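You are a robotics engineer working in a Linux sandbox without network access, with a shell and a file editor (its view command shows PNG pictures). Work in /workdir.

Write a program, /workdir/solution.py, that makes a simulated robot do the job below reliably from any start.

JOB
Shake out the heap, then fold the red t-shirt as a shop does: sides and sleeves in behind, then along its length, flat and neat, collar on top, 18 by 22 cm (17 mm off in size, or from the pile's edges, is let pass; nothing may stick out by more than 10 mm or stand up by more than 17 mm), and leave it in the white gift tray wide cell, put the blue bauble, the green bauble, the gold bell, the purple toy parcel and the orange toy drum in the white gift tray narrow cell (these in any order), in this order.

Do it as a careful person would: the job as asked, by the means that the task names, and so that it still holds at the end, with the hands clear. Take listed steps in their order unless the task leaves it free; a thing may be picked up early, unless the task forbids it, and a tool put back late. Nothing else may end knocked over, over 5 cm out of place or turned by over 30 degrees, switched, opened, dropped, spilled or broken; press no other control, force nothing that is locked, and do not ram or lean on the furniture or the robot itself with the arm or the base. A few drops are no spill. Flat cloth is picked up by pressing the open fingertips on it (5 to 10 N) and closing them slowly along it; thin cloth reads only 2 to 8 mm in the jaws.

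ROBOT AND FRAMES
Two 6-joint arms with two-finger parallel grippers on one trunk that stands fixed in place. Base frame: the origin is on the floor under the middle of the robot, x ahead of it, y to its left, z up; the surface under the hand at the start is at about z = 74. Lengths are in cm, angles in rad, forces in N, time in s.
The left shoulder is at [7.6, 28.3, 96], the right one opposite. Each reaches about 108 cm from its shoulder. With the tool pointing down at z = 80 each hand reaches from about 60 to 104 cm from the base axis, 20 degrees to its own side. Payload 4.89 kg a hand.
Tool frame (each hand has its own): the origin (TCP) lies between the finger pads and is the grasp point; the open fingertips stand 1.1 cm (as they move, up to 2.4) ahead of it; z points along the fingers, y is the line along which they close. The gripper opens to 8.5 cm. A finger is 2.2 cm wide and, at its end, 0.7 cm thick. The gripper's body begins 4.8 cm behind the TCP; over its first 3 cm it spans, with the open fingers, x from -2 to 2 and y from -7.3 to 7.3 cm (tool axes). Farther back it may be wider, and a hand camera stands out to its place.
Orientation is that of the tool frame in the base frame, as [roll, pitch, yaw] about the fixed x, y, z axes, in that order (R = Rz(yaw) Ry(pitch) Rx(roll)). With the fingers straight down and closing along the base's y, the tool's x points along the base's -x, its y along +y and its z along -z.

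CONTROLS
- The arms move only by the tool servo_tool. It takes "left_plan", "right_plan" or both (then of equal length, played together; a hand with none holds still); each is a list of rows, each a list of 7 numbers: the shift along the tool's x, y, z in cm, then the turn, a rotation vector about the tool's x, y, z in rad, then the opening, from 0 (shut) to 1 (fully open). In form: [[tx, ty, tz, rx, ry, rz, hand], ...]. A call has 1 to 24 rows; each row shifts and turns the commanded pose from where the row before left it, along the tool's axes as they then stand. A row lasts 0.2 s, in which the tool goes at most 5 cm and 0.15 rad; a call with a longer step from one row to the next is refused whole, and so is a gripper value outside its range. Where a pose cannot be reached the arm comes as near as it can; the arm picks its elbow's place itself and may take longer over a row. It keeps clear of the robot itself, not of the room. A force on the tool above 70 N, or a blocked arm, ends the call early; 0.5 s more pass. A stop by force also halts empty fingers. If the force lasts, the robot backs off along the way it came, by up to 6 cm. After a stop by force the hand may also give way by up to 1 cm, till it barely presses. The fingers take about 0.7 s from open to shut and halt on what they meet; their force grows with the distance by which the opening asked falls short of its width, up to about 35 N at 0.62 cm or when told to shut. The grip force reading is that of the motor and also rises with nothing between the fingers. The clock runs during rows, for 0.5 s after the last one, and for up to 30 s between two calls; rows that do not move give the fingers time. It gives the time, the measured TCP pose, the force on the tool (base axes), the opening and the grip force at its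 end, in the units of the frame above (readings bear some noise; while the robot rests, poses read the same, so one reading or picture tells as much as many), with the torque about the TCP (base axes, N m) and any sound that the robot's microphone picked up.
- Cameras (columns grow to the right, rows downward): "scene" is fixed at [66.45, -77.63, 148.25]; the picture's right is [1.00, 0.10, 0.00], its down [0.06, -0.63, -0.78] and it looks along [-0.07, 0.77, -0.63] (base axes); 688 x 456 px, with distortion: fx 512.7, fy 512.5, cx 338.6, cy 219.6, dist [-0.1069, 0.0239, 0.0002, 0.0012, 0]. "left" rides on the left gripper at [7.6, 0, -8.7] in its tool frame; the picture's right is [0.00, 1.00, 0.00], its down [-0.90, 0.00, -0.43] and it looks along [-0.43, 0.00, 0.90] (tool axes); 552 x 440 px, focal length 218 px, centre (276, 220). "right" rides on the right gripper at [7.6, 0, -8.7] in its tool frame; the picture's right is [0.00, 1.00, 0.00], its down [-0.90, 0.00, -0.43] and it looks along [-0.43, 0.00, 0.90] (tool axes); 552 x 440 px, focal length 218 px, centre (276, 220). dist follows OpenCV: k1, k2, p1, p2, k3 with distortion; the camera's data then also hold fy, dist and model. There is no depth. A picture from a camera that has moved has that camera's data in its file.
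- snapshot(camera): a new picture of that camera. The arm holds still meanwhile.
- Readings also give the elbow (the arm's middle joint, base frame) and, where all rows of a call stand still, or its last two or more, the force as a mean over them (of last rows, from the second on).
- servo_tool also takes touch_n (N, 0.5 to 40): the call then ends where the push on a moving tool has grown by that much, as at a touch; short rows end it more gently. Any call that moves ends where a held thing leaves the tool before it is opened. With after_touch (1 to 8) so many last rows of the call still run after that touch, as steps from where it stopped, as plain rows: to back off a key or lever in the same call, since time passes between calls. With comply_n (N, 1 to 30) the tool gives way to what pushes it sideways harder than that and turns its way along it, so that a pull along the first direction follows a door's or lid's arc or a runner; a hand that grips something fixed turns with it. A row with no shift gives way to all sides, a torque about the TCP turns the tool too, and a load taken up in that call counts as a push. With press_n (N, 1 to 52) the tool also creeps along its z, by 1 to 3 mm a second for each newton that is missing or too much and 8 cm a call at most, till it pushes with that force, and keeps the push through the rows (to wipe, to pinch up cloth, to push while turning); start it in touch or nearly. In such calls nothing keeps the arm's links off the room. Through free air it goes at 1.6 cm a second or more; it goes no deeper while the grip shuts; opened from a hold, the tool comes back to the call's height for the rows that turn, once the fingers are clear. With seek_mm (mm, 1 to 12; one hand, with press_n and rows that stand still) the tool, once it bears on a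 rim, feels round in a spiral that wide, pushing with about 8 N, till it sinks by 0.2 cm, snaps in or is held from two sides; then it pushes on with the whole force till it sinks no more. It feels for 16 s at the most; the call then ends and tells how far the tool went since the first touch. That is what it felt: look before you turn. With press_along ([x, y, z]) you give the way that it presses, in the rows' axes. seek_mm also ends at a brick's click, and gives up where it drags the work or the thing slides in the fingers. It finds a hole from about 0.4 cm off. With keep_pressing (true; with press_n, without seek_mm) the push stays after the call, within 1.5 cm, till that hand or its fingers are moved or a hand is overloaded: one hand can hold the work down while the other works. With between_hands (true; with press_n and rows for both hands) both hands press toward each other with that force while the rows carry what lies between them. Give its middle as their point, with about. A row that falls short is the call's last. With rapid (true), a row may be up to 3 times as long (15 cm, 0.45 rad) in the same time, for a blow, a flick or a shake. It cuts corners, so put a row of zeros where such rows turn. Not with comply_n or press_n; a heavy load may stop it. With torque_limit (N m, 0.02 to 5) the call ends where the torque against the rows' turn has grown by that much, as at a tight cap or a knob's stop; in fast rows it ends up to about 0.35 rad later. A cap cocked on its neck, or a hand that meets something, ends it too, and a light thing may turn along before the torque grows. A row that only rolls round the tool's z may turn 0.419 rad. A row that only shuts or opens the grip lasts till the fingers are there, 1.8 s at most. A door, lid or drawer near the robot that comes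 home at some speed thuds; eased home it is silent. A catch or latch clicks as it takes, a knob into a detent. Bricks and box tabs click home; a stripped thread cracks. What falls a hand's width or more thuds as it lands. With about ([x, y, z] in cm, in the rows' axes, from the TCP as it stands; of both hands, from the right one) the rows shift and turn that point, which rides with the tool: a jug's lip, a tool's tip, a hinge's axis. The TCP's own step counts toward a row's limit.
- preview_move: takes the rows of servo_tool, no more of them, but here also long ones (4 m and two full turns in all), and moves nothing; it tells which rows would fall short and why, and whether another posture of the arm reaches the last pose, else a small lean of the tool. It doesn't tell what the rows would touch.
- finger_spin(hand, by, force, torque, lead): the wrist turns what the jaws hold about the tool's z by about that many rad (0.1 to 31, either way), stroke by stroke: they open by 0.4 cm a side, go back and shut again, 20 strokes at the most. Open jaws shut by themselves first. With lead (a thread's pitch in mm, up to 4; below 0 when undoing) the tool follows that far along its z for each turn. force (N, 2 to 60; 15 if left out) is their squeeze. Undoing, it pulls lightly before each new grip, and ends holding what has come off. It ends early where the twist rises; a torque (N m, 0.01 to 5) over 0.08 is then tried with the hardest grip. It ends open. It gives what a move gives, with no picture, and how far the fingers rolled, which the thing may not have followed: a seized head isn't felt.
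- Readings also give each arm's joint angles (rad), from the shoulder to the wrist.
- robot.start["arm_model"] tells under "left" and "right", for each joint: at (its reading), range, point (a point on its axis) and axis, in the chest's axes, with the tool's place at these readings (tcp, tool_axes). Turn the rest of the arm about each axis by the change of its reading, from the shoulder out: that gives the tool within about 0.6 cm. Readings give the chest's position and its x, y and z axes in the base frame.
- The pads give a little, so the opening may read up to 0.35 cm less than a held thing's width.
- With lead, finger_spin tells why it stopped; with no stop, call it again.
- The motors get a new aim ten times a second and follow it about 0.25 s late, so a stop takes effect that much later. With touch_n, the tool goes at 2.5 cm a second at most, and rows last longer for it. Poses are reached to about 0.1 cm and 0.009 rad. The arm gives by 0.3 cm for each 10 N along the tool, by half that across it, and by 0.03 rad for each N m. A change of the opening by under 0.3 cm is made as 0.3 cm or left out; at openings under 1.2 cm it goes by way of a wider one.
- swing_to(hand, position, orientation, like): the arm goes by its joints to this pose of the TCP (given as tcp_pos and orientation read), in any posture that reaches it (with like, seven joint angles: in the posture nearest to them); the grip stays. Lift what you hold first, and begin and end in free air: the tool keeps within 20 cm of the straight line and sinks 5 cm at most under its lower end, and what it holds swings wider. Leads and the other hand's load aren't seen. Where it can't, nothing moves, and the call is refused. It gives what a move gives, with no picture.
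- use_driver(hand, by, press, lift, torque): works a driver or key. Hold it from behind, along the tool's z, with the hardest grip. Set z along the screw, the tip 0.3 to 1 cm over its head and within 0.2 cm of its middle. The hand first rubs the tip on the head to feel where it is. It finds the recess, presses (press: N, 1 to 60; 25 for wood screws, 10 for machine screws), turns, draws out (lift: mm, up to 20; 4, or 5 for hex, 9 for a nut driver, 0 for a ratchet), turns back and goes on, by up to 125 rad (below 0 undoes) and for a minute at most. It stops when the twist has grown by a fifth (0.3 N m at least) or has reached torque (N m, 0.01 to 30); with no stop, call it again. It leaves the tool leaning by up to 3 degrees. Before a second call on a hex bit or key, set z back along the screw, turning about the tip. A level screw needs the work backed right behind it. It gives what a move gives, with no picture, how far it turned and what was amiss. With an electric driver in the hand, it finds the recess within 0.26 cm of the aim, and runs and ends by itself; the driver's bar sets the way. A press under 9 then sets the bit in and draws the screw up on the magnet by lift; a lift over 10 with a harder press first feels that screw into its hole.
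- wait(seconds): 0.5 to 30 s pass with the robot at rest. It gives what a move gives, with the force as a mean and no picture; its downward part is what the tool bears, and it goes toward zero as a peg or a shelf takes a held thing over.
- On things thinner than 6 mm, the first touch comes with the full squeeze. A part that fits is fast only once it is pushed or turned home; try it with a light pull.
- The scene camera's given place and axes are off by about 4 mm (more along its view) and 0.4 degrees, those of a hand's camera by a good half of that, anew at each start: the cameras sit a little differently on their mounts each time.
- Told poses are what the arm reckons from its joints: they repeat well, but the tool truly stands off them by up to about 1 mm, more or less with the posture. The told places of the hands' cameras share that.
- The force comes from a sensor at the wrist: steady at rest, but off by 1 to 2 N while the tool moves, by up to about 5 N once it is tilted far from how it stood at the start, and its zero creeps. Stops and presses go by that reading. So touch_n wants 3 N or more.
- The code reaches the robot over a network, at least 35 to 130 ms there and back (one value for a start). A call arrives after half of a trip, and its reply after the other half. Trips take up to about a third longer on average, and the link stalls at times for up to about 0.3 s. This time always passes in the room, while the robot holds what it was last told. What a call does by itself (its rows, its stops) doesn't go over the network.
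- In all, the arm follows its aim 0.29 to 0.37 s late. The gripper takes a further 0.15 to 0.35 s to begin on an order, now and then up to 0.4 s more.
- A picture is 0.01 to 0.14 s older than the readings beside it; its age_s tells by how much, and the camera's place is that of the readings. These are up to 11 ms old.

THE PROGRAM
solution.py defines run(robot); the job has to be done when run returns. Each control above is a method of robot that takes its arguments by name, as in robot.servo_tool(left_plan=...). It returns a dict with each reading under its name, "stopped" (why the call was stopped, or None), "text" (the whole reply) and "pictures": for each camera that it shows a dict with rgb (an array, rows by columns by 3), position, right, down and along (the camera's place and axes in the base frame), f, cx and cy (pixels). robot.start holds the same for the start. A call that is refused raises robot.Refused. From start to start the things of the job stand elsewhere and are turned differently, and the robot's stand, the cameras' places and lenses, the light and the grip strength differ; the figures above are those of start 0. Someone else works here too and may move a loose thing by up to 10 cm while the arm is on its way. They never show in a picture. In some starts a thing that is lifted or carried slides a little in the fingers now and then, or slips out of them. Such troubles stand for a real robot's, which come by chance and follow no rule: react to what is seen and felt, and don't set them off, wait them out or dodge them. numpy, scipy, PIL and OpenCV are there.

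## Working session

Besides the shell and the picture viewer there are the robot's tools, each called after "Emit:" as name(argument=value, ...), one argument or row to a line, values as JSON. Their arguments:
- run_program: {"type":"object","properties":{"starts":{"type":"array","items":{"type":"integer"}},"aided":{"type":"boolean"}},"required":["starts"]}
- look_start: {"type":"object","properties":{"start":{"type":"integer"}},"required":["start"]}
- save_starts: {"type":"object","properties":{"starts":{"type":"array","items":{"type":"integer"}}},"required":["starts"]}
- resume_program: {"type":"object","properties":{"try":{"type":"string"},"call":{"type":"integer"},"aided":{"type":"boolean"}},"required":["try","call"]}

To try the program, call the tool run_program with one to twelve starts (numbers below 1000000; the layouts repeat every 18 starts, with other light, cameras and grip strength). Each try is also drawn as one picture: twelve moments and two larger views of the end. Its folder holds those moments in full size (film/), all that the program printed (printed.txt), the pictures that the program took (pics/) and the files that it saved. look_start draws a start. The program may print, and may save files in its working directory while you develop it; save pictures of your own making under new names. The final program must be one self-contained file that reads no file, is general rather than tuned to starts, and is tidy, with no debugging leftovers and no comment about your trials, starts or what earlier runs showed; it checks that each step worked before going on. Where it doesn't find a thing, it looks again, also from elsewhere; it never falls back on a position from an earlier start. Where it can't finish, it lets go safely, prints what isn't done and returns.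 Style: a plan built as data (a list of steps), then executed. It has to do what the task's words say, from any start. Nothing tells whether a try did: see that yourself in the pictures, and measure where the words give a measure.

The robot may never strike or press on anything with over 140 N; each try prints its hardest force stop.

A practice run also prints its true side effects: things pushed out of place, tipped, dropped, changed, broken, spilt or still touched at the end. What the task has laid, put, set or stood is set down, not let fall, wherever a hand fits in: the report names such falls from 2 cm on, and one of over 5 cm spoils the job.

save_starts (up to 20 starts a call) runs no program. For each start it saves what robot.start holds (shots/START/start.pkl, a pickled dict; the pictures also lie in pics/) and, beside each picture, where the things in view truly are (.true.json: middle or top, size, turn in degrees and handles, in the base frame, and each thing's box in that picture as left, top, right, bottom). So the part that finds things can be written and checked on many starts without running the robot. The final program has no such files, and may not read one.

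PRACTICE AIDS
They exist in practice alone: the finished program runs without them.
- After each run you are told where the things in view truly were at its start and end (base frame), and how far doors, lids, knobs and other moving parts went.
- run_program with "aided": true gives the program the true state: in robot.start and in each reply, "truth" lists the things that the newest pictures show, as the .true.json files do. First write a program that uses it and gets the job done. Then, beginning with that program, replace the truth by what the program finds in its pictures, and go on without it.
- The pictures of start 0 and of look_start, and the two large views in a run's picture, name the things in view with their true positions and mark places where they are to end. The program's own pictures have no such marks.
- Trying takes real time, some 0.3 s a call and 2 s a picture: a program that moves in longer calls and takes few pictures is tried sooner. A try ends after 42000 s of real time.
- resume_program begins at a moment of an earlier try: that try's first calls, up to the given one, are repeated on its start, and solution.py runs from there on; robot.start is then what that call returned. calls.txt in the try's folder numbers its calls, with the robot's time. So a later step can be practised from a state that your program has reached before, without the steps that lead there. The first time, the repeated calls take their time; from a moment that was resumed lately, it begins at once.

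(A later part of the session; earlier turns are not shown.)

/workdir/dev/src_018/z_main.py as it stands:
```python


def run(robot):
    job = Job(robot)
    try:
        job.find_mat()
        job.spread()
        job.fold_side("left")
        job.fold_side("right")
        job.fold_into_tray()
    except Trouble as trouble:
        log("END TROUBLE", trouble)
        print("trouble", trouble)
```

```bash
cd /workdir && cat src/b_see.py
```

```text
# ------------------------------------------------------------------ seeing

def pixel_of(picture, points):
    """Where points of the room lie in a hand camera's picture (column, row)."""
    ray = np.asarray(points, float) - picture["position"]
    depth = np.maximum(ray @ picture["along"], 1e-3)
    return np.stack([picture["cx"] + picture["f"] * (ray @ picture["right"]) / depth,
                     picture["cy"] + picture["f"] * (ray @ picture["down"]) / depth], -1) - 0.5


def disc(radius):
    return cv2.getStructuringElement(cv2.MORPH_ELLIPSE, (2 * radius + 1, 2 * radius + 1))


def largest(mask):
    labels, count = ndimage.label(mask)
    return labels == 1 + np.argmax(np.bincount(labels.ravel())[1:]) if count else mask


def hull(mask):
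    corners = cv2.convexHull(np.argwhere(mask)[:, ::-1].astype(np.int32))
    return cv2.fillConvexPoly(np.zeros(mask.shape, np.uint8), corners, 1) > 0


class Chart:
    """A hand camera's picture redrawn as a plan of the table, at `height` above it."""

    def __init__(self, picture, centre, half, height=0.4, cell=0.2):
        self.cell, self.height, self.eye = cell, height, np.asarray(picture["position"], float) - (0, 0, TABLE)
        self.corner = np.asarray(centre, float) - half
        size = np.round(2 * np.asarray(half) / cell).astype(int)
        self.places = self.corner + cell * np.moveaxis(np.indices(size), 0, -1)
        column, row = np.moveaxis(pixel_of(picture, np.dstack([self.places, np.full(size, TABLE + height)])), -1, 0)
        rows, columns = picture["rgb"].shape[:2]
        past_fingers = (row < 0.565 * rows) | ((abs(column - columns / 2) < 0.1 * columns) & (row < 0.8 * rows))
        self.seen = (column > 0) & (column < columns - 1) & (row > 0) & past_fingers
        self.rgb = cv2.remap(cv2.GaussianBlur(picture["rgb"].astype(np.float32), (0, 0), 0.7),
                             column.astype(np.float32), row.astype(np.float32), cv2.INTER_LINEAR)
        r, g, b = np.moveaxis(self.rgb / (self.rgb.sum(-1, keepdims=True) + 12), -1, 0)
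        self.red = (r - g > 0.11) & (g - b < 0.05)
        self.green = (g - r > 0.055) & (g - b > -0.012)
        self.hue, self.saturation, _ = np.moveaxis(cv2.cvtColor(self.rgb / 255, cv2.COLOR_RGB2HSV), -1, 0)

    def coloured(self, hues, saturation):
        return (self.hue > hues[0]) & (self.hue < hues[1]) & (self.saturation > saturation) & self.seen

    def opened(self, mask, radius):
        return cv2.morphologyEx(mask.astype(np.uint8), cv2.MORPH_OPEN, disc(round(radius / self.cell))) > 0

    def closed(self, mask, radius):
        return cv2.morphologyEx(mask.astype(np.uint8), cv2.MORPH_CLOSE, disc(round(radius / self.cell))) > 0

    def area(self, mask):
        return float(mask.sum()) * self.cell ** 2

    def read(self, layer, places):
        """The values of a layer of this chart at places on the table."""
        index = np.moveaxis((np.asarray(places) - self.corner) / self.cell, -1, 0)
        return ndimage.map_coordinates(layer.astype(np.float32), index, order=1)


class Mat:
    """The green mat: its middle, and the bounds of the part that nothing else stands on."""

    def __init__(self, chart):
        free = largest(chart.opened(ndimage.binary_fill_holes(chart.closed(chart.green | chart.red, 0.6)), 3.0))
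        if chart.area(free & chart.green) < 600:
            raise Trouble("no green mat in view")
        x, y = chart.places[free].T
        (self.near, end), (self.right, self.left) = np.percentile(x, [0.3, 99.7]), np.percentile(y, [0.3, 99.7])
        self.centre = np.array([self.near + end, self.right + self.left]) / 2
        lanes = abs(chart.places[0, :, 1] - self.centre[1] - 3) < 20
        self.far = float(np.percentile(np.where(free, chart.places[..., 0], 0).max(0)[lanes], 2))
        self.whole = bool(chart.seen[ndimage.binary_dilation(free, iterations=4)].mean() > 0.985)

    def covers(self, places, margin=0.5):
        x, y = np.moveaxis(places, -1, 0)
        return (x > self.near - 1.5 + margin) & (x < self.far + 1 - margin) & (abs(y - self.centre[1]) < (self.left - self.right) / 2 - margin)


class Tray:
    """The gift tray, found by the bright lines of its rim. Its own axes run along and across the cells."""

    RIM, FLOOR = 4.0, 0.4
    HALF, WALLS = 13.9, (-15.05, -8.8, 15.05)
    LINES = np.vstack([np.linspace((-HALF, WALLS[0]), (-HALF, WALLS[2]), 60),
                       np.linspace((HALF, WALLS[0]), (HALF, WALLS[2]), 60),
                       np.linspace(np.c_[[-HALF] * 3, WALLS], np.c_[[HALF] * 3, WALLS], 56).reshape(-1, 2)])

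    def __init__(self, picture, near):
        chart = Chart(picture, near, (30, 30), self.RIM)
        light = np.log(chart.rgb.min(-1) + 20)
        lines = cv2.morphologyEx(light, cv2.MORPH_TOPHAT, disc(3)).clip(0, 0.15) / 0.15 * chart.seen
        lines = cv2.GaussianBlur(lines.astype(np.float32), (0, 0), 1.0)
        guesses = []
        for angle in np.r_[-0.6:0.61:0.03, np.pi - 0.6:np.pi + 0.61:0.03]:
            pattern = np.zeros((211, 211), np.float32)
            pattern[tuple(np.round(self.placed(self.LINES, (0, 0, angle)) / chart.cell + 105).astype(int).T)] = 1
            _, score, _, (column, row) = cv2.minMaxLoc(cv2.matchTemplate(np.pad(lines, 30), pattern, cv2.TM_CCORR))
            guesses.append((score, *chart.places[row + 75, column + 75], angle))
        start = np.array(max(guesses)[1:])
        self.pose = optimize.minimize(lambda pose: -chart.read(lines, self.placed(self.LINES, pose)).mean(), start,
                                      method="Nelder-Mead",
                                      options=dict(initial_simplex=np.vstack([start, start + np.diag([0.2, 0.2, 0.01])]))).x
        rim = self.placed(self.LINES, self.pose)
        self.score, self.shown = chart.read(lines, rim).sum() / max(1, chart.read(chart.seen, rim).sum()), chart.read(chart.seen, rim).mean()  #D
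        if chart.read(lines, rim).sum() < 0.4 * max(chart.read(chart.seen, rim).sum(), 0.6 * len(rim)):
            raise Trouble("no gift tray in view")
        self.centre = self.pose[:2]
        self.along = heading(self.pose[2]) * np.sign(np.cos(self.pose[2]))
        self.narrow, self.wide = self.placed(np.c_[(0, 0), np.convolve(self.WALLS, (0.5, 0.5), "valid")], self.pose)

    @staticmethod
    def placed(points, pose):
        return np.asarray(pose[:2]) + points @ np.array([heading(pose[2]), normal(heading(pose[2]))])

    def holds(self, cell, places, margin):
        """Whether places lie in a cell (0 narrow, 1 wide), at least `margin` from its walls."""
        along, across = (np.subtract(places, self.centre) @ way for way in (heading(self.pose[2]), normal(heading(self.pose[2]))))
        return (abs(along) < self.HALF - margin) & (across > self.WALLS[cell] + margin) & (across < self.WALLS[cell + 1] - margin)

    def covers(self, places, margin=0.5):
        return self.holds(1, places, margin)


class Shirt:
    """The shirt's outline in a chart and the star of its print; `ground` is the mat or the tray."""

    def __init__(self, chart, ground):
        self.chart, self.ground = chart, ground
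        red, free = chart.opened(chart.red & chart.seen, 0.4), ground.covers(chart.places)
        if chart.area(red & free) < 40:
            raise Trouble("no red shirt in view")
        pale = chart.rgb[..., 1] > 1.9 * np.median(chart.rgb[red & free][:, 1])
        motif = chart.opened(pale & ~chart.green & ground.covers(chart.places, 2.0) & hull(red & free), 0.4)
        pieces, _ = ndimage.label(chart.closed(red | motif, 0.4))
        self.mask = ndimage.binary_fill_holes(pieces == np.argmax(np.bincount(pieces[red & free])))
        self.print_area = chart.area(motif & self.mask)
        star = largest(chart.coloured((30, 65), 0.4) & self.mask)
        self.star = chart.places[star].mean(0) if chart.area(star) > 1.5 else None
        self.points = chart.places[self.mask]
        self.centre = self.points.mean(0)

    def tips(self):
        """The places within safe reach that stick out most, best first, each with the way it points."""
        points = self.points[self.ground.covers(self.points, 2.0 if isinstance(self.ground, Mat) else 5.0)]
        away = points - self.centre
        spread = np.linalg.norm(away, axis=1)
        found = []
        while spread.max(initial=0) > 0 and len(found) < 4:
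            best = np.argmax(spread)
            found.append((points[best], unit(away[best])))
            spread[away @ found[-1][1] > 0.75 * spread] = 0
        if not found:
            raise Trouble("no part of the shirt lies where it can be pinched")
        return found

    def purchase(self, near, outward, closing, width, radius=7.0):
        """The spot farthest `outward`, around `near`, at which both open fingertips stand on cloth."""
        around = self.points[np.linalg.norm(self.points - near, axis=1) < radius]
        feet = [closing * a * (width / 2 + 0.45) + normal(closing) * b for a in (-1, 0, 1) for b in (-0.8, 0, 0.8)]
        margin = 0.3 if isinstance(self.ground, Mat) else 2.5
        around = around[np.all([(self.chart.read(self.mask, around + foot) > 0.5) & self.ground.covers(around + foot, margin)
                                for foot in feet], 0)]
        if not len(around):
            raise Trouble("no cloth to pinch where a corner should be")
        return around[np.argmax(around @ outward - 0.15 * np.linalg.norm(around - near, axis=1))]


# The flat shirt: across from its middle, and down from the tips of its collar.
HALF_OUTLINE = [(0, 1.3), (3, 0.9), (5, 0), (9, 2.0), (13.3, 4.5), (23.8, 9.2), (19.5, 18), (16, 16.5), (16, 42.2)]
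OUTLINE = np.array(HALF_OUTLINE + [(-a, b) for a, b in HALF_OUTLINE[::-1]])
LENGTH, BODY_WIDTH = 42.2, 32.0
PRINT_FOOT = np.array([0, 20.5])
CORNERS = {"hem": ((16, 42.2), (0.7, 0.7)), "sleeves": ((23.8, 9.2), (0.97, -0.25))}    # place, way it points


class Drape:
    """The flat shirt with one crease along `line`, fitted to the outline of a shirt laid down by two hands."""

    FINE, ORIGIN = 0.25, np.array([-26.0, -2.0])

    def __init__(self, shirt, line, trail):
        self.shirt, self.line, self.trail = shirt, line, trail
        pattern = np.zeros((210, 190), np.uint8)
        cv2.fillPoly(pattern, [np.round((OUTLINE - self.ORIGIN) / self.FINE).astype(np.int32)[:, ::-1]], 1)
        self.pattern = cv2.GaussianBlur(pattern.astype(np.float32), (0, 0), 1.6)
        self.grid = np.moveaxis(np.mgrid[-36:37, -5:53], 0, -1).astype(float)
        self.outline = cv2.GaussianBlur(shirt.mask.astype(np.float32), (0, 0), 2.0)
        target = self.seen(0.0, 0.0)
        along = (target * self.grid[..., 0]).sum() / target.sum()
        guesses = []
        for angle in np.arange(0, 2 * np.pi, np.pi / 24):
            depth = OUTLINE @ normal(heading(angle))
            for offset in np.arange(depth.min(), (depth.min() + depth.max()) / 2 + 1, 2.0):
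                shift = (OUTLINE @ heading(angle)).mean()
                model = self.model(angle, offset, shift)
                shift += (model * self.grid[..., 0]).sum() / model.sum() - along
                guesses.append((self.overlap(self.model(angle, offset, shift), target), angle, offset, shift))
        fits = [optimize.minimize(self.misfit, start, method="Nelder-Mead", options=dict(
                    maxfev=220, initial_simplex=np.vstack([start, start + np.diag([0.08, 1.5, 1.5, 0.05, 1.2])])))
                for start in (np.array([*guess[1:], 0, 0]) for guess in sorted(guesses)[-6:])]
        best = min(fits, key=lambda fit: fit.fun)
        self.match, self.fit = 1 - best.fun, best.x
        self.flat = self.model(*best.x[:3]).sum() > 0.95 * self.pattern.sum() * self.FINE ** 2

    def cloth_at(self, points):
        index = ((points - self.ORIGIN) / self.FINE).astype(np.float32)
        return cv2.remap(self.pattern, index[..., 1], index[..., 0], cv2.INTER_LINEAR)

    def model(self, angle, offset, shift):
        along, across = heading(angle), normal(heading(angle))
        foot, depth = (self.grid[..., :1] + shift) * along + offset * across, self.grid[..., 1:] * across
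        both = np.maximum(self.cloth_at(foot + depth), self.cloth_at(foot - depth))
        return both * np.clip(self.grid[..., 1] + 0.5, 0, 1)

    def frame(self, skew, lag):
        trail = heading(bearing(self.trail) + skew)
        return self.line + lag * trail, np.array([normal(trail), trail])

    def seen(self, skew, lag):
        origin, axes = self.frame(skew, lag)
        return self.shirt.chart.read(self.outline, origin + self.grid @ axes)

    @staticmethod
    def overlap(a, b):
        return np.minimum(a, b).sum() / np.maximum(a, b).sum()

    def misfit(self, fit):
        astray = max(0, abs(fit[3]) - 0.2) + 0.05 * max(0, abs(fit[4]) - 3)
        return 1 - self.overlap(self.model(*fit[:3]), self.seen(*fit[3:])) + astray

    def place(self, point):
        """Where a point of the flat shirt lies on the table."""
        angle, offset, shift = self.fit[:3]
        origin, axes = self.frame(*self.fit[3:])
        return origin + np.array([point @ heading(angle) - shift, abs(point @ normal(heading(angle)) - offset)]) @ axes

    def covered(self, point):
        """Whether another part of the shirt lies over or under this point of it."""
        across = normal(heading(self.fit[0]))
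        depth = point @ across - self.fit[1]
        return abs(depth) > 4 and self.cloth_at((point - 2 * depth * across)[None, None])[0, 0] > 0.1

    def corners(self, kind):
        """Both hem corners or both sleeve tips as (place, way it points), or None if one is covered."""
        found = []
        for side in (1, -1):
            corner, way = np.array(CORNERS[kind]) * (side, 1)
            inner = corner - 2.5 * way
            if self.covered(inner):
                return None
            pointing = self.place(inner) - self.place(inner - 4 * way)
            found.append((self.place(inner) + 2.5 * unit(pointing), unit(pointing)))
        return found


class Lay:
    """The edges of a shirt that lies straight, measured across (u) and down (v) in its own frame."""

    STEP = 0.1

    def __init__(self, shirt, down):
        if shirt.star is None:
            raise Trouble("the shirt's print does not show")
        self.shirt, self.down = shirt, unit(down)
        self.measure()
        self.neck, self.star = np.array([normal(self.down), self.down]) @ (shirt.star - shirt.centre)
        across = np.linspace(-6, 6, 49)
        shape = np.interp(abs(across), *np.array(HALF_OUTLINE[:5]).T)
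        gaps = min((self.top(self.neck + shift + across) - shape for shift in np.linspace(-1, 1, 11)), key=np.std)
        self.collar, self.collar_error = gaps.mean(), gaps.std()
        self.hem = float(np.median(self.bottom(self.side(1, 1) / 2 + self.side(-1, 1) / 2 + across)))
        self.length = self.hem - self.collar

    def measure(self):
        self.u = self.v = np.arange(-30, 30, self.STEP)
        places = self.place(self.u[:, None, None], self.v[None, :, None])
        cloth = self.shirt.chart.read(ndimage.gaussian_filter(self.shirt.mask * 1.0, 1.0), places) > 0.5
        self.sides = {-1: self.u[cloth.argmax(0)], 1: self.u[::-1][cloth[::-1].argmax(0)]}
        self.tops = np.where(cloth.any(1), self.v[cloth.argmax(1)], self.v[-1])
        self.bottoms = self.v[::-1][cloth[:, ::-1].argmax(1)]
        self.first, self.last = self.v[cloth.any(0)][[0, -1]]

    def straightened(self):
        """The same shirt, measured along the line from its star to the middle of its hem."""
        middle = (self.side(1, 1) + self.side(-1, 1)) / 2
        return Lay(self.shirt, self.place(middle, self.hem - 5) - self.shirt.star)

    def place(self, u, v):
        return self.shirt.centre + u * normal(self.down) + v * self.down

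    def top(self, u):
        return np.interp(u, self.u, self.tops)

    def bottom(self, u):
        return np.interp(u, self.u, self.bottoms)

    def edge(self, side, start, end):
        """One side's edge between two shares of the length, counted from the collar."""
        share = (self.v - self.first) / (self.last - self.first)
        return self.sides[side][(share >= start) & (share <= end)]

    def side(self, side, share):
        """Where one side's edge runs at a share of the length."""
        share = np.clip(share, 0.15, 0.88)
        return float(np.median(self.edge(side, share - 0.07, share + 0.07)))

    def width(self, share):
        return self.side(1, share) - self.side(-1, share)


# Its width in the jaws; the height at which its outline is measured, that outline's area from straight above
# and how it grows with a slanting view; its hues; and its place along the narrow cell.
Trinket = namedtuple("Trinket", "width level area growth hues slot")
TRINKETS = {
    "purple toy parcel": Trinket(3.0, 1.4, 7.2, 0.6, (245, 315), 10.1),
    "orange toy drum": Trinket(3.0, 2.6, 7.0, 0.0, (10, 28), -10.1),
    "gold bell": Trinket(3.0, 1.2, 7.0, 0.4, (29, 58), 0.0),
    "blue bauble": Trinket(3.45, 1.8, 9.0, 0.3, (205, 240), 4.9),
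    "green bauble": Trinket(3.45, 1.8, 9.0, 0.3, (115, 162), -4.9),
}


class Sighting:
    """A trinket in one picture: where it is if it stands as high as the tray's floor, and how it is turned."""

    def __init__(self, picture, name, near, half):
        trinket = TRINKETS[name]
        chart = Chart(picture, near, half, Tray.FLOOR + trinket.level, cell=0.1)
        self.eye, self.height = chart.eye, chart.height
        found = []
        for blob, colour in list(self.white_discs(chart) if "drum" in name else ()) or self.coloured_blobs(chart, name):
            slant = np.linalg.norm(chart.places[blob].mean(0) - self.eye[:2]) / (self.eye[2] - self.height)
            misfit = abs(np.log(chart.area(blob) / trinket.area / (1 + trinket.growth * slant)))
            inner, outer = (cv2.dilate(blob.astype(np.uint8), disc(radius)) > 0 for radius in (3, 9))
            unlike = np.log((chart.rgb[outer & ~inner] + 10) / (np.median(chart.rgb[blob & colour], 0) + 10))
            contrast = np.percentile(np.linalg.norm(unlike, axis=1), 20)
            self.all = getattr(self, "all", []) + [(*chart.places[blob].mean(0).round(1), round(chart.area(blob), 1), round(misfit, 2), round(contrast, 2))]  #D
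            if misfit < 0.6 and contrast > 0.28 and chart.seen[inner].all():
                found.append((min(contrast, 1.0) - misfit, blob))
        if not found:
            raise Trouble(f"no {name} in view")
        blob = max(found, key=lambda entry: entry[0])[1]
        self.spot = chart.places[blob].mean(0)
        self.area = chart.area(blob)  #D
        slope = np.stack(np.gradient(cv2.GaussianBlur(chart.saturation, (0, 0), 1.2)), -1)[blob] @ (1, 1j)
        self.yaw = float(np.angle((slope ** 4 / (abs(slope) ** 2 + 1e-9)).sum()) / 4)

    @staticmethod
    def pieces(chart, mask):
        labels, _ = ndimage.label(chart.opened(mask, 0.9))
        areas = np.bincount(labels.ravel()) * chart.cell ** 2
        return [labels == i for i in np.flatnonzero((areas > 4.5) & (areas < 24))]

    def coloured_blobs(self, chart, name):
        hues = TRINKETS[name].hues
        for least in np.arange(0.42 if hues[1] < 60 else 0.18, 0.6, 0.08):
            colour = chart.opened(chart.coloured(hues, least), 0.1)
            for piece in self.pieces(chart, ndimage.binary_fill_holes(chart.closed(colour, 1.1 if "parcel" in name else 0.6))):
                yield hull(piece), colour

    def white_discs(self, chart):
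        """An upright drum shows little but its round white head."""
        light = chart.rgb.min(-1) * chart.seen
        for share in (0.92, 0.85, 0.78):
            white = light > share * np.percentile(light, 99.8)
            for piece in self.pieces(chart, white):
                radius = np.linalg.norm(chart.places[piece] - chart.places[piece].mean(0), axis=1).max()
                self.rnd = getattr(self, "rnd", []) + [(*chart.places[piece].mean(0).round(1), share, round(chart.area(piece) / np.pi / radius ** 2, 2))]  #D
                if chart.area(piece) > 0.9 * np.pi * radius ** 2:
                    yield piece, white

    def crossed(self, other):
        """With a sighting from elsewhere: the trinket's spot, and the height of what it stands on."""
        mine, its = ((s.eye[:2] - s.spot) / (s.eye[2] - s.height) for s in (self, other))
        rise = (other.spot - self.spot) @ (mine - its) / ((mine - its) @ (mine - its))
        log("     crossed", self.spot, other.spot, "rise", rise, "areas", self.area, other.area)  #D
        if np.linalg.norm(self.spot - other.spot + rise * (mine - its)) > 0.9 or not -2 < rise < 5:
            raise Trouble("it has moved")
        return self.spot + rise * mine, Tray.FLOOR + rise
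```

```bash
cd /workdir && cat src/d_trinkets.py src/z_main.py src/dbg.py src/p_full.py src/p_trink.py dev/build.sh
```

```text
# ------------------------------------------------------------------ the trinkets

# Places of the hand, from the tray's middle: over the narrow cell first, then along the card, then farther off.
LOOKOUTS = [(4, -10), (-6, 5), (-6, 17), (-18, -8), (-18, 10), (-6, -26), (12, 6), (18, -24)]
LIFT = 5.0                  # clears the tray's rim and the other trinkets
SQUEEZE = 0.2               # the opening asked lies this far under a trinket's width: the parcel is only card


class Packer:
    """The steps that concern the trinkets; the right hand does them all."""

    def __init__(self, work):
        self.work = work
        self.spots = {}             # where the trinkets lay at the last look round
        self.origin = None          # the TCP at which the one in the hand was picked up

    @staticmethod
    def over(spot, height, axes):
        """The TCP that has the fingertips at `height` and the middle of the pads over `spot`."""
        return np.array([*(spot - 0.9 * axes[:2, 2]), tcp_over(spot, height, axes)[2]])

    def pitch_for(self, stations):
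        """The least pitch with which the hand gets to all stations (spot, height, yaw)."""
        for pitch in (0, 0.15, 0.3, 0.45, -0.25):
            poses = [(spot, height, fingers_down(yaw, pitch)) for spot, height, yaw in stations]
            if self.work.reaches({"right": [(self.over(*pose), pose[2]) for pose in poses]}):
                return pitch
        raise Trouble("it is out of reach")

    def view(self, spot, height):
        axes = fingers_down(np.pi / 2, self.pitch_for([(spot, height, np.pi / 2)]))
        self.work.go({"right": (self.over(spot, height, axes), axes)})
        return self.work.picture("right")

    def look_round(self, wanted):
        """Finds the tray and the trinkets afresh, looking from further places until all `wanted` are seen."""
        work, self.spots = self.work, {}
        work.go({"left": work.parked()})
        for shift in ((-2, -12), (-2, -2), (8, -16), (-10, -20)):
            with suppress(Trouble):
                work.tray = Tray(self.view(work.tray.centre + shift, 32), work.tray.centre)
                break
        else:
            raise Trouble("the gift tray is not in view")
        for shift in LOOKOUTS:
            with suppress(Trouble):
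                picture = self.view(work.tray.centre + shift, 16)
                for name in set(TRINKETS) - set(self.spots):
                    with suppress(Trouble):
                        self.spots[name] = Sighting(picture, name, work.tray.centre + shift, (28, 19)).spot
            log("look t=%.0f" % work.reading["clock"], shift, "tray", work.tray.pose, work.tray.score, {n.split()[0]: np.round(s, 1).tolist() for n, s in sorted(self.spots.items())})  #D
            if set(wanted) <= set(self.spots):
                return
        raise Trouble("not in view: " + ", ".join(set(wanted) - set(self.spots)))

    def packed(self, name):
        return name in self.spots and self.work.tray.holds(0, self.spots[name], 0.3)

    def sight(self, name):
        """From two close views: the trinket's spot, the height of what it stands on, and its turn."""
        aside = Sighting(self.view(self.spots[name] + (12, 2.6), 10.5), name, self.spots[name], (9, 9))
        above = Sighting(self.view(aside.spot + (0, -1), 10.5), name, aside.spot, (9, 9))
        spot, ground = above.crossed(aside)
        if self.work.tray.holds(1, spot, 2.0) and ground > 1.4:     # on the shirt
            return spot, ground, above.yaw
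        return above.spot, Tray.FLOOR, above.yaw

    def clearance(self, name, places):
        """How far places are from the other trinkets and the tray's walls."""
        tray = self.work.tray
        gaps = [np.linalg.norm(places[:, None] - tray.placed(tray.LINES, tray.pose), axis=-1).min(1)]
        gaps += [np.linalg.norm(places - spot, axis=1) - 1.8 for other, spot in self.spots.items() if other != name]
        return np.min(gaps, 0)

    def closing_line(self, name, spot, yaw):
        """The bearing along which to close: with room for the fingers, and square to the parcel's faces."""
        along = bearing(self.work.tray.along)
        if "parcel" in name:
            angles = along + (yaw - along + np.pi / 4) % (np.pi / 2) - np.pi / 4 + np.array([0, -np.pi / 2])
        else:
            angles = along + np.arange(-2.0, 1.1, 0.2)
        reach = TRINKETS[name].width / 2 + 1.5
        room = [self.clearance(name, spot + reach * np.array([heading(a), -heading(a)])).min() for a in angles]
        return angles[np.argmax(np.minimum(room, 1.2) - 0.4 * abs(angles - along))]

    def free_slot(self, name):
        """The trinket's own place in the narrow cell, or the roomiest one if that is taken."""
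        tray, slots = self.work.tray, np.linspace(-10.1, 10.1, 102)
        places = tray.narrow + slots[:, None] * tray.along
        gaps = [np.linalg.norm(places - spot, axis=1) for other, spot in self.spots.items() if other != name]
        return places[np.argmax(np.min([*gaps, np.full(len(slots), 4.6)], 0) - 0.1 * abs(slots - TRINKETS[name].slot))]

    def lower(self, by):
        """Lowers the hand until it or what it holds touches something; tells whether it did."""
        return self.work.move({"right": [(self.work.tcp("right") - (0, 0, by),)]}, step=0.4, touch_n=3.5)

    def gripping(self):
        return self.work.reading["right_grip_force"] > 2

    def pick(self, name, spot, ground, axes):
        """Sets the open fingers round the trinket and closes them no harder than need be."""
        work, width = self.work, TRINKETS[name].width
        work.move({"right": [(self.over(spot, ground + 7, axes), axes, width + 1.7), (self.over(spot, ground + 4.6, axes),)]})
        if self.lower(4.0 if ground > 1 else 4.45):
            work.say("touched")  #D
            if work.height("right") > ground + 1.3:
                work.move({"right": [(self.over(spot, ground + 7, axes),)]})
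                raise Trouble("the fingers met something beside it")
            work.move({"right": [(work.tcp("right") + (0, 0, 0.35),)]})
        self.origin = work.tcp("right")
        for less in (0, 0.32, 0.64):
            work.set_jaws({"right": width - SQUEEZE - less})
            work.say("gripped")  #D
            if self.gripping():
                return
        raise Trouble("the fingers did not close on it")

    def carry(self, tcp, axes):
        """Lifts the trinket no higher than need be and takes it to over `tcp`."""
        work = self.work
        z = self.origin[2] + LIFT
        work.move({"right": [((*work.tcp("right")[:2], z),), ((*tcp[:2], z), axes)]}, step=3.0)
        work.say("carried")  #D

    def set_down(self, tcp):
        """Lowers the trinket till it touches; returns by how much the hand stayed above `tcp`."""
        self.lower(self.work.tcp("right")[2] - tcp[2] + 0.6)
        self.work.say("set")  #D
        return self.work.tcp("right")[2] - tcp[2]

    def open_and_rise(self):
        work, self.origin = self.work, None
        work.set_jaws({"right": work.opening("right") + 0.9})
        work.move({"right": [(work.tcp("right") + (0, 0, 3),)]}, step=1.5)
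        work.move({"right": [((*work.tcp("right")[:2], TABLE + 13),)]})

    def pack(self, name):
        """Sets one trinket down in the narrow cell and sees that it is there."""
        work = self.work
        if name not in self.spots:
            self.look_round([name])
        if not self.packed(name):
            spot, ground, turned = self.sight(name)
            slot = self.free_slot(name)
            yaws = np.array([self.closing_line(name, spot, turned), bearing(work.tray.along)]) + np.pi / 2
            pitch = self.pitch_for([(spot, 8, yaws[0]), (spot, 0, yaws[0]), (slot, 6, yaws[1]), (slot, 0, yaws[1])])
            log("pick", name, spot, ground, "yaw %.0f" % np.degrees(turned), "closing", yaws[0], "pitch", pitch, "slot", slot)  #D
            self.pick(name, spot, ground, fingers_down(yaws[0], pitch))
            axes = fingers_down(yaws[1], pitch)
            goal = self.over(slot, work.height("right") - ground + Tray.FLOOR, axes)
            self.carry(goal, axes)
            if not self.gripping():
                raise Trouble("it slipped out of the fingers")
            if self.set_down(goal) > 1.6:
                raise Trouble("it met something above the cell's floor")
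            self.open_and_rise()
            self.look_round([name])
        if not self.packed(name):
            raise Trouble("it does not lie in the narrow cell")

    def check_all(self):
        self.look_round(TRINKETS)
        astray = [name for name in TRINKETS if not self.packed(name)]
        if astray:
            raise Trouble("not in the narrow cell: " + ", ".join(astray))

    def let_go(self):
        """Takes a trinket that is still held back to where it was picked up."""
        self.spots = {}
        if self.origin is not None:
            if self.gripping():
                with suppress(Trouble):
                    self.carry(self.origin, self.work.axes("right"))
                    self.set_down(self.origin)
            self.open_and_rise()


# ------------------------------------------------------------------ the plan

# After a failure the plan goes on from the step named in `back_to`; that may happen `retries` times.
# When only two retries are left, an untidy result is kept rather than undone.
Step = namedtuple("Step", "name action arguments back_to retries")


def make_plan(work, folder, packer):
    shake_out, first_trinket = "shake out the heap", "pack the " + next(iter(TRINKETS))
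    return [
        Step("find the mat", work.find_mat, (), "find the mat", 1),
        Step(shake_out, folder.shake_out, (), shake_out, 8),
        Step("spread the shirt", folder.spread, (), shake_out, 8),
        Step("fold the left side in", folder.fold_side, ("left",), shake_out, 8),
        Step("fold the right side in", folder.fold_side, ("right",), shake_out, 8),
        Step("fold it into the wide cell", folder.fold_into_tray, (), shake_out, 8),
        *(Step("pack the " + name, packer.pack, (name,), "pack the " + name, 6) for name in TRINKETS),
        Step("check the narrow cell", packer.check_all, (), first_trinket, 8),
    ]


def run(robot):
    work = Workplace(robot)
    folder, packer = Folder(work), Packer(work)
    plan = make_plan(work, folder, packer)
    plan = DEVPLAN(plan, work, folder, packer)  #D
    names, retried, index = [step.name for step in plan], Counter(), 0
    while index < len(plan):
        step = plan[index]
        try:
            step.action(*step.arguments)
            index += 1
        except Trouble as trouble:
            print(f"Could not {step.name}: {trouble}.")
            log("TROUBLE t=%.0f" % work.reading["clock"], step.name, trouble)  #D
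            for worker in (packer, folder):
                with suppress(Trouble):
                    worker.let_go()
            if work.reading["clock"] > DEV_CLOCK[step.back_to.startswith("pack")]: retried[step.back_to] = 99  #D
            if isinstance(trouble, Untidy) and DEV_PASS: index += 1; continue  #D
            if isinstance(trouble, Untidy) and retried[step.back_to] >= step.retries - 2:
                index += 1
            elif retried[step.back_to] < step.retries:
                retried[step.back_to] += 1
                index = names.index(step.back_to)
            else:
                break
    with suppress(Trouble):
        work.move({h: [work.raised(h), within_reach(h, work.spot(h), 25, work.axes(h))] for h in HANDS})
    print("Not done: " + ", ".join(names[index:]) + "." if index < len(plan) else "The plan has run to its end.")
    log("END t=%.0f" % work.reading["clock"], names[index:])  #D

_N = [0]
def DEBUG(d):
    c = d.shirt.chart
    im = c.rgb[..., ::-1].astype(np.uint8).copy()
    cv2.drawContours(im, cv2.findContours(d.shirt.mask.astype(np.uint8), 0, 1)[0], -1, (255, 255, 0))
    if isinstance(d, Drape):
        P = np.array([d.place(a + (b - a) * t) for a, b in zip(OUTLINE, np.roll(OUTLINE, 1, 0)) for t in np.linspace(0, 1, 10)])
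        for q in (P - c.corner) / c.cell:
            cv2.circle(im, (int(q[1]), int(q[0])), 1, (0, 255, 255), -1)
        cv2.putText(im, "%.2f" % d.match, (5, 60), 0, 0.8, (0, 255, 255), 2)
    _N[0] += 1
    cv2.imwrite("dbg_%02d.png" % _N[0], im[30:-30, 40:-40])
DEV_CLOCK, DEV_PASS = (330, 800), True
def DEVPLAN(plan, work, folder, packer):
    return plan
DEV_CLOCK, DEV_PASS = (330, 330), True
def DEVPLAN(plan, work, folder, packer):
    return [plan[0], Step("tray", work.find_tray, (), "tray", 1), Step("previews", previews, (work, folder), "previews", 1)] + plan[6:]
def previews(work, folder):
    mat = work.mat
    work.see_shirt()
    for down in (-1, 1):
        spare = np.clip((mat.far - mat.near - 44) / 2, -2.5, 3)
        low = np.clip(34, mat.near + spare, max(mat.near + spare, mat.far - 45))
        xs, xh = (low + 40, low + 2.2) if down < 0 else (low + 4, low + 41.8)
        y = mat.centre[1] + 3 + 8.75
        drag = max(5.0, min(-16.0, mat.left - 8) - y)
        for name, line, out, dr in (("left", y, LEFT, drag), ("right", y + drag - 19.5, -LEFT, 0.0)):
            ends = [(np.array([xs, line]), SHOULDER_PATH, down * AHEAD), (np.array([xh, line]), HEM_PATH, -down * AHEAD)]
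            res = []
            for option in folder.fold_options(ends, out, dr):
                try:
                    folder.choose([option], 0.0); res.append("ok")
                except Trouble:
                    res.append("--")
            log("PRE down", down, name, "x", xs, xh, "y", line, "drag", dr, res)
# usage: build.sh [devplan file in src, default p_full.py]
cd /workdir/src; cat a_arms.py b_see.py c_cloth.py d_trinkets.py z_main.py dbg.py ${1:-p_full.py} > ../solution.py; python3 -c "import ast;ast.parse(open('/workdir/solution.py').read())"
```

```bash
cd /workdir && ls runs | tail -30 && ls runs/026_start11 runs/026_start11/film && cat runs/026_start11/log.txt | cut -c1-260
```

```text
020_start12
021_start12
022_start12
023_start5
024_start21
024_start23
024_start26
024_start28
024_start29
024_start31
024_start34
024_start35
025_start23
025_start26
025_start29
025_start30
025_start31
025_start34
026_start1
026_start10
026_start11
026_start12
026_start13
026_start14
026_start15
026_start16
026_start17
026_start3
026_start5
026_start8
runs/026_start11:
calls.txt
dbg_01.png
dbg_02.png
dbg_03.png
dbg_04.png
dbg_05.png
dbg_06.png
dbg_07.png
film
film.png
log.txt
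pics
printed.txt
solution.py

runs/026_start11/film:
00_0s.png
01_23s.png
02_42s.png
03_62s.png
04_88s.png
05_115s.png
06_151s.png
07_184s.png
08_221s.png
09_271s.png
10_337s.png
11_408s.png
mat 26.6 70.8 -70.4 -12.8 True
     TRUE [[50.2, -35.4, 74.1], [44.9, -35.9, 74.1], [40.3, -26.2, 74.1], [48.5, -42.7, 74.1]] neck [37.4, -34.3, 75.0] top 86.2 open 0.18
   pinch t=16/155 l[56.4, 5.4, 104.1] F[0, 0, -1] o=8.53 g=0 r[35.9, -29.0, 76.6] F[-1, 0, 6] o=0.20 g=6
     TRUE [[50.0, -20.9, 88.7], [43.9, -25.2, 104.2], [43.4, -19.3, 127.4], [43.5, -26.9, 88.3]] neck [46.2, -15.2, 108.6] top 133.9 open 0.1
end [50.6, -31.0] [0.15, 0.99]
   pinch t=42/629 l[50.2, -33.3, 76.6] F[1, 0, 6] o=0.41 g=7 r[44.8, -67.2, 85.2] F[0, 0, 0] o=0.20 g=7
   taut t=53/802 l[38.6, -17.7, 120.1] F[0, -3, 0] o=0.41 g=7 r[38.6, -65.6, 120.3] F[0, 3, 0] o=0.20 g=6
   laid t=57/872 l[66.8, -17.8, 78.0] F[0, -3, 0] o=0.41 g=7 r[67.0, -65.2, 78.0] F[0, 2, 0] o=0.20 g=6
     TRUE [[67.3, -15.5, 74.3], [52.8, -39.1, 74.8], [68.6, -68.1, 74.6], [38.8, -33.0, 74.2]] neck [47.4, -55.1, 74.2] top 76.1 open 0.7
drape t=62 apart 47.28 trail -1 match 0.94 [3.82, -23.55, -13.68, 0.03, -1.26] flat False print 0.0 ['sleeves']
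round sleeves 
   pinch t=74/981 l[40.3, -32.8, 76.7] F[0, 0, 7] o=0.32 g=23 r[68.7, -66.2, 76.6] F[0, 1, 6] o=0.32 g=23
   taut t=84/1137 l[52.5, -16.0, 120.1] F[0, -3, 0] o=0.28 g=23 r[52.6, -67.4, 120.1] F[0, 3, 0] o=0.32 g=23
   laid t=88/1219 l[36.7, -17.7, 78.1] F[0, -3, -1] o=0.28 g=23 r[36.8, -68.8, 78.0] F[0, 3, 0] o=0.32 g=23
     TRUE [[66.9, -26.4, 74.2], [65.8, -57.8, 75.3], [34.9, -67.0, 74.1], [36.0, -19.7, 74.1]] neck [39.5, -44.2, 74.1] top 76.6 open 0.74
drape t=93 apart 50.8 trail 1.0 match 0.95 [0.02, 10.32, -0.89, -0.03, -0.89] flat False print 0.0 ['hem', 'sleeves']
round sleeves turn
   pinch t=107/1410 l[37.4, -22.4, 76.6] F[2, -1, 6] o=0.48 g=5 r[36.6, -63.3, 76.8] F[-1, 1, 6] o=0.36 g=23
   taut t=115/1549 l[38.8, -18.6, 120.1] F[0, -3, -1] o=0.48 g=4 r[38.7, -64.8, 120.1] F[0, 3, 0] o=0.36 g=22
   laid t=119/1620 l[66.9, -17.7, 78.1] F[0, -3, 0] o=0.48 g=5 r[66.9, -63.1, 78.0] F[-1, 2, 0] o=0.36 g=23
     TRUE [[40.0, -24.2, 74.3], [40.2, -54.4, 74.2], [64.6, -66.6, 74.5], [66.6, -18.5, 74.6]] neck [60.8, -43.0, 74.6] top 76.9 open 0.7
drape t=124 apart 45.44 trail -1.0 match 0.92 [6.27, 11.82, -1.28, -0.02, -1.85] flat False print 4.76 ['hem', 'sleeves']
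round hem 
   pinch t=138/1826 l[41.6, -25.2, 76.6] F[0, 1, 6] o=0.28 g=23 r[41.8, -54.5, 76.6] F[0, 1, 8] o=0.43 g=6
   taut t=146/1946 l[52.0, -25.2, 120.1] F[0, -3, 0] o=0.24 g=23 r[52.7, -58.2, 120.2] F[0, 3, 0] o=0.41 g=5
   laid t=151/2017 l[29.6, -22.5, 77.9] F[1, -2, -1] o=0.24 g=23 r[29.2, -55.0, 78.0] F[0, 2, 0] o=0.41 g=5
     TRUE [[26.2, -22.3, 74.4], [26.3, -50.1, 74.2], [57.8, -56.8, 74.1], [58.9, -24.5, 74.1]] neck [67.8, -40.5, 74.2] top 77.5 open 0.89
drape t=157 apart 32.42 trail 1.0 match 0.92 [3.02, -43.63, 4.39, 0.08, -2.61] flat True print 67.52 ['hem', 'sleeves']
lay len 42.92 collar err 0.22 widths 31.5 30.7 down [-1.0, 0.09] neck off -0.09 star v 11.02
   pinch t=172/2135 l[28.7, -28.4, 76.8] F[1, -1, 5] o=0.41 g=23 r[65.3, -31.8, 76.6] F[-2, 0, 7] o=0.43 g=8
     TRUE [[26.4, -21.8, 74.2], [26.8, -40.0, 74.2], [58.2, -51.8, 74.2], [59.6, -28.1, 74.1]] neck [69.0, -28.5, 74.2] top 77.1 open 0.72
fold t=184 left edge range 1.8 1.55 widths 28.75 30.7 23.4 24.4 24.7 neck to edge 8.33 len 42.96 0.36 star v 10.67
TROUBLE t=184 fold the left side in the fold is not straight
   PREVIEW right hand would fall short: row 2 (row 2: the arm would meet the other arm; short by 3.5 cm and 0.017 rad; another posture of the arm reaches the last pose)
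   pinch t=197/2353 l[65.7, -37.4, 76.7] F[0, 1, 7] o=0.32 g=23 r[28.8, -33.6, 76.9] F[0, 0, 5] o=0.48 g=6
     TRUE [[26.2, -22.8, 74.2], [28.0, -28.4, 74.2], [63.3, -28.1, 75.0], [59.4, -29.3, 74.1]] neck [69.0, -29.5, 74.2] top 77.3 open 0.48
fold t=209 right edge range 1.1 1.02 widths 16.7 16.5 16.6 16.7 17.25 neck to edge 9.47 len 43.4 0.12 star v 10.45
tray [50.7, 5.65, 0.0] 0.7300000190734863 0.8899999856948853
   pinch t=221/2560 l[50.4, -23.3, 76.9] F[1, -2, 10] o=0.69 g=20 r[49.7, -31.3, 77.1] F[0, -1, 10] o=0.76 g=17
tray again [51.2, 5.8, 0.0] 0.6000000238418579 1.0
   laid t=232/2740 l[42.1, 12.9, 78.7] F[0, -1, 1] o=0.60 g=18 r[42.0, 4.9, 78.7] F[0, 0, 2] o=0.71 g=17
tray [50.7, 5.65, 0.0] 0.7400000095367432 0.8899999856948853
     TRUE [[61.3, 14.3, 74.7], [59.4, 4.0, 75.7], [54.5, 9.1, 76.2], [51.3, 4.5, 75.4]] neck [58.6, 9.3, 76.2] top 78.1 open 0.26
pile t=257 len 22.4 width 18.55 widths 16.5 17.2 18.1 18.2 17.9 star u 0.78 axis [1.0, -0.02]
look t=267 (4, -10) tray [51.0, 5.4, 0.0] 0.7799999713897705 {'blue': [30.7, -3.8], 'gold': [31.8, 1.9], 'green': [30.3, -10.0]}
look t=269 (-6, 5) tray [51.0, 5.4, 0.0] 0.7799999713897705 {'blue': [30.7, -3.8], 'gold': [31.8, 1.9], 'green': [30.3, -10.0], 'orange': [32.2, 14.1], 'purple': [31.4, 8.4]}
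     crossed [32.05, 8.38] [31.19, 8.45] rise 1.19 areas 11.0 9.7
pick purple toy parcel [32.05, 8.38] 0.4 yaw -1 closing 1.56 pitch 0 slot [61.1, -6.52]
   gripped t=280/2918 l[58.1, 47.6, 112.2] F[0, 0, -1] o=8.53 g=0 r[32.1, 8.4, 76.9] F[0, 0, 0] o=2.95 g=6
   carried t=283/2921 l[58.1, 47.6, 112.2] F[0, 0, 0] o=8.53 g=0 r[61.1, -6.6, 82.1] F[0, 0, 0] o=2.95 g=6
   set t=287/2925 l[58.1, 47.6, 112.2] F[0, 0, 0] o=8.53 g=0 r[61.0, -6.5, 76.9] F[0, 0, 0] o=2.95 g=6
look t=295 (4, -10) tray [50.9, 5.4, 0.0] 0.7699999809265137 {'blue': [30.7, -3.8], 'gold': [31.8, 2.0], 'green': [30.3, -10.0], 'purple': [61.4, -6.4]}
look t=300 (4, -10) tray [51.0, 5.4, 0.0] 0.7900000214576721 {'blue': [30.7, -3.8], 'gold': [31.9, 2.0], 'green': [30.3, -10.0], 'purple': [61.4, -6.4]}
look t=303 (-6, 5) tray [51.0, 5.4, 0.0] 0.7900000214576721 {'blue': [30.7, -3.8], 'gold': [31.9, 2.0], 'green': [30.3, -10.0], 'orange': [32.2, 14.1], 'purple': [61.4, -6.4]}
     crossed [32.35, 14.16] [32.21, 14.1] rise 0.22 areas 7.17 7.26
pick orange toy drum [32.35, 14.16] 0.4 yaw -21 closing 1.57 pitch 0 slot [40.9, -6.53]
   gripped t=312/2944 l[58.1, 47.6, 112.2] F[0, -1, 0] o=8.53 g=0 r[32.4, 14.2, 77.0] F[0, 0, 0] o=3.00 g=17
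   carried t=315/2947 l[58.1, 47.6, 112.2] F[-1, -1, -1] o=8.53 g=0 r[41.0, -6.6, 81.9] F[0, 1, 0] o=3.00 g=17
   set t=318/2950 l[58.1, 47.6, 112.2] F[0, 0, -1] o=8.53 g=0 r[41.0, -6.5, 77.0] F[0, 0, 1] o=3.00 g=17
look t=326 (4, -10) tray [50.91, 5.36, 0.0] 0.7699999809265137 {'blue': [30.7, -3.8], 'gold': [31.8, 2.0], 'green': [30.4, -10.0], 'orange': [40.9, -6.7], 'purple': [61.4, -6.5]}
     crossed [31.63, 1.87] [31.83, 2.01] rise -0.37 areas 8.02 8.94
pick gold bell [31.63, 1.87] 0.4 yaw -42 closing 1.57 pitch 0 slot [50.85, -6.57]
   gripped t=337/2964 l[58.1, 47.6, 112.2] F[0, -1, 0] o=8.53 g=0 r[31.7, 1.9, 76.9] F[0, 0, 0] o=3.00 g=17
   carried t=340/2967 l[58.1, 47.6, 112.2] F[0, 0, -1] o=8.53 g=0 r[50.8, -6.7, 82.0] F[-1, 0, 0] o=3.00 g=17
   set t=343/2971 l[58.1, 47.6, 112.2] F[0, 0, 0] o=8.53 g=0 r[50.9, -6.7, 76.9] F[0, 0, 0] o=3.00 g=18
look t=351 (4, -10) tray [50.95, 5.37, 0.0] 0.7799999713897705 {'blue': [30.7, -3.8], 'gold': [51.1, -6.8], 'green': [30.4, -10.0], 'orange': [40.9, -6.7], 'purple': [61.4, -6.5]}
     crossed [31.24, -3.73] [30.9, -3.87] rise 0.56 areas 10.19 10.68
pick blue bauble [31.24, -3.73] 0.4 yaw -37 closing 1.58 pitch 0 slot [55.9, -6.53]
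   gripped t=362/2985 l[58.1, 47.6, 112.2] F[0, 0, 0] o=8.53 g=0 r[31.3, -3.7, 77.0] F[0, 0, 0] o=3.44 g=23
   carried t=365/2987 l[58.1, 47.6, 112.2] F[0, 0, 0] o=8.53 g=0 r[55.9, -6.5, 81.9] F[0, 0, -1] o=3.44 g=23
   set t=368/2990 l[58.1, 47.6, 112.2] F[0, 0, 0] o=8.53 g=0 r[56.0, -6.6, 76.8] F[-1, 0, 1] o=3.44 g=22
look t=376 (4, -10) tray [50.85, 5.37, 0.0] 0.7699999809265137 {'blue': [56.1, -6.9], 'gold': [51.1, -6.8], 'green': [30.4, -10.0], 'orange': [40.9, -6.7], 'purple': [61.4, -6.4]}
     crossed [30.92, -9.67] [30.54, -9.8] rise 0.6 areas 10.01 10.57
pick green bauble [30.92, -9.67] 0.4 yaw 39 closing 1.57 pitch 0 slot [45.95, -6.56]
   gripped t=387/3004 l[58.1, 47.6, 112.2] F[0, -1, -1] o=8.53 g=0 r[30.9, -9.7, 77.0] F[0, 0, 0] o=3.44 g=18
   carried t=389/3005 l[58.1, 47.6, 112.2] F[0, 0, -1] o=8.53 g=0 r[46.0, -6.6, 81.9] F[-1, 0, 0] o=3.44 g=22
   set t=393/3008 l[58.1, 47.6, 112.2] F[0, -1, 0] o=8.53 g=0 r[45.9, -6.5, 76.8] F[0, 0, 1] o=3.44 g=23
look t=401 (4, -10) tray [50.95, 5.37, 0.0] 0.7900000214576721 {'blue': [56.0, -6.9], 'gold': [51.1, -6.8], 'green': [45.8, -6.9], 'orange': [40.8, -6.7], 'purple': [61.4, -6.5]}
look t=406 (4, -10) tray [50.86, 5.35, 0.0] 0.7900000214576721 {'blue': [56.0, -6.9], 'gold': [51.1, -6.8], 'green': [45.7, -6.8], 'orange': [40.7, -6.7], 'purple': [61.4, -6.5]}
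END t=408 []
```

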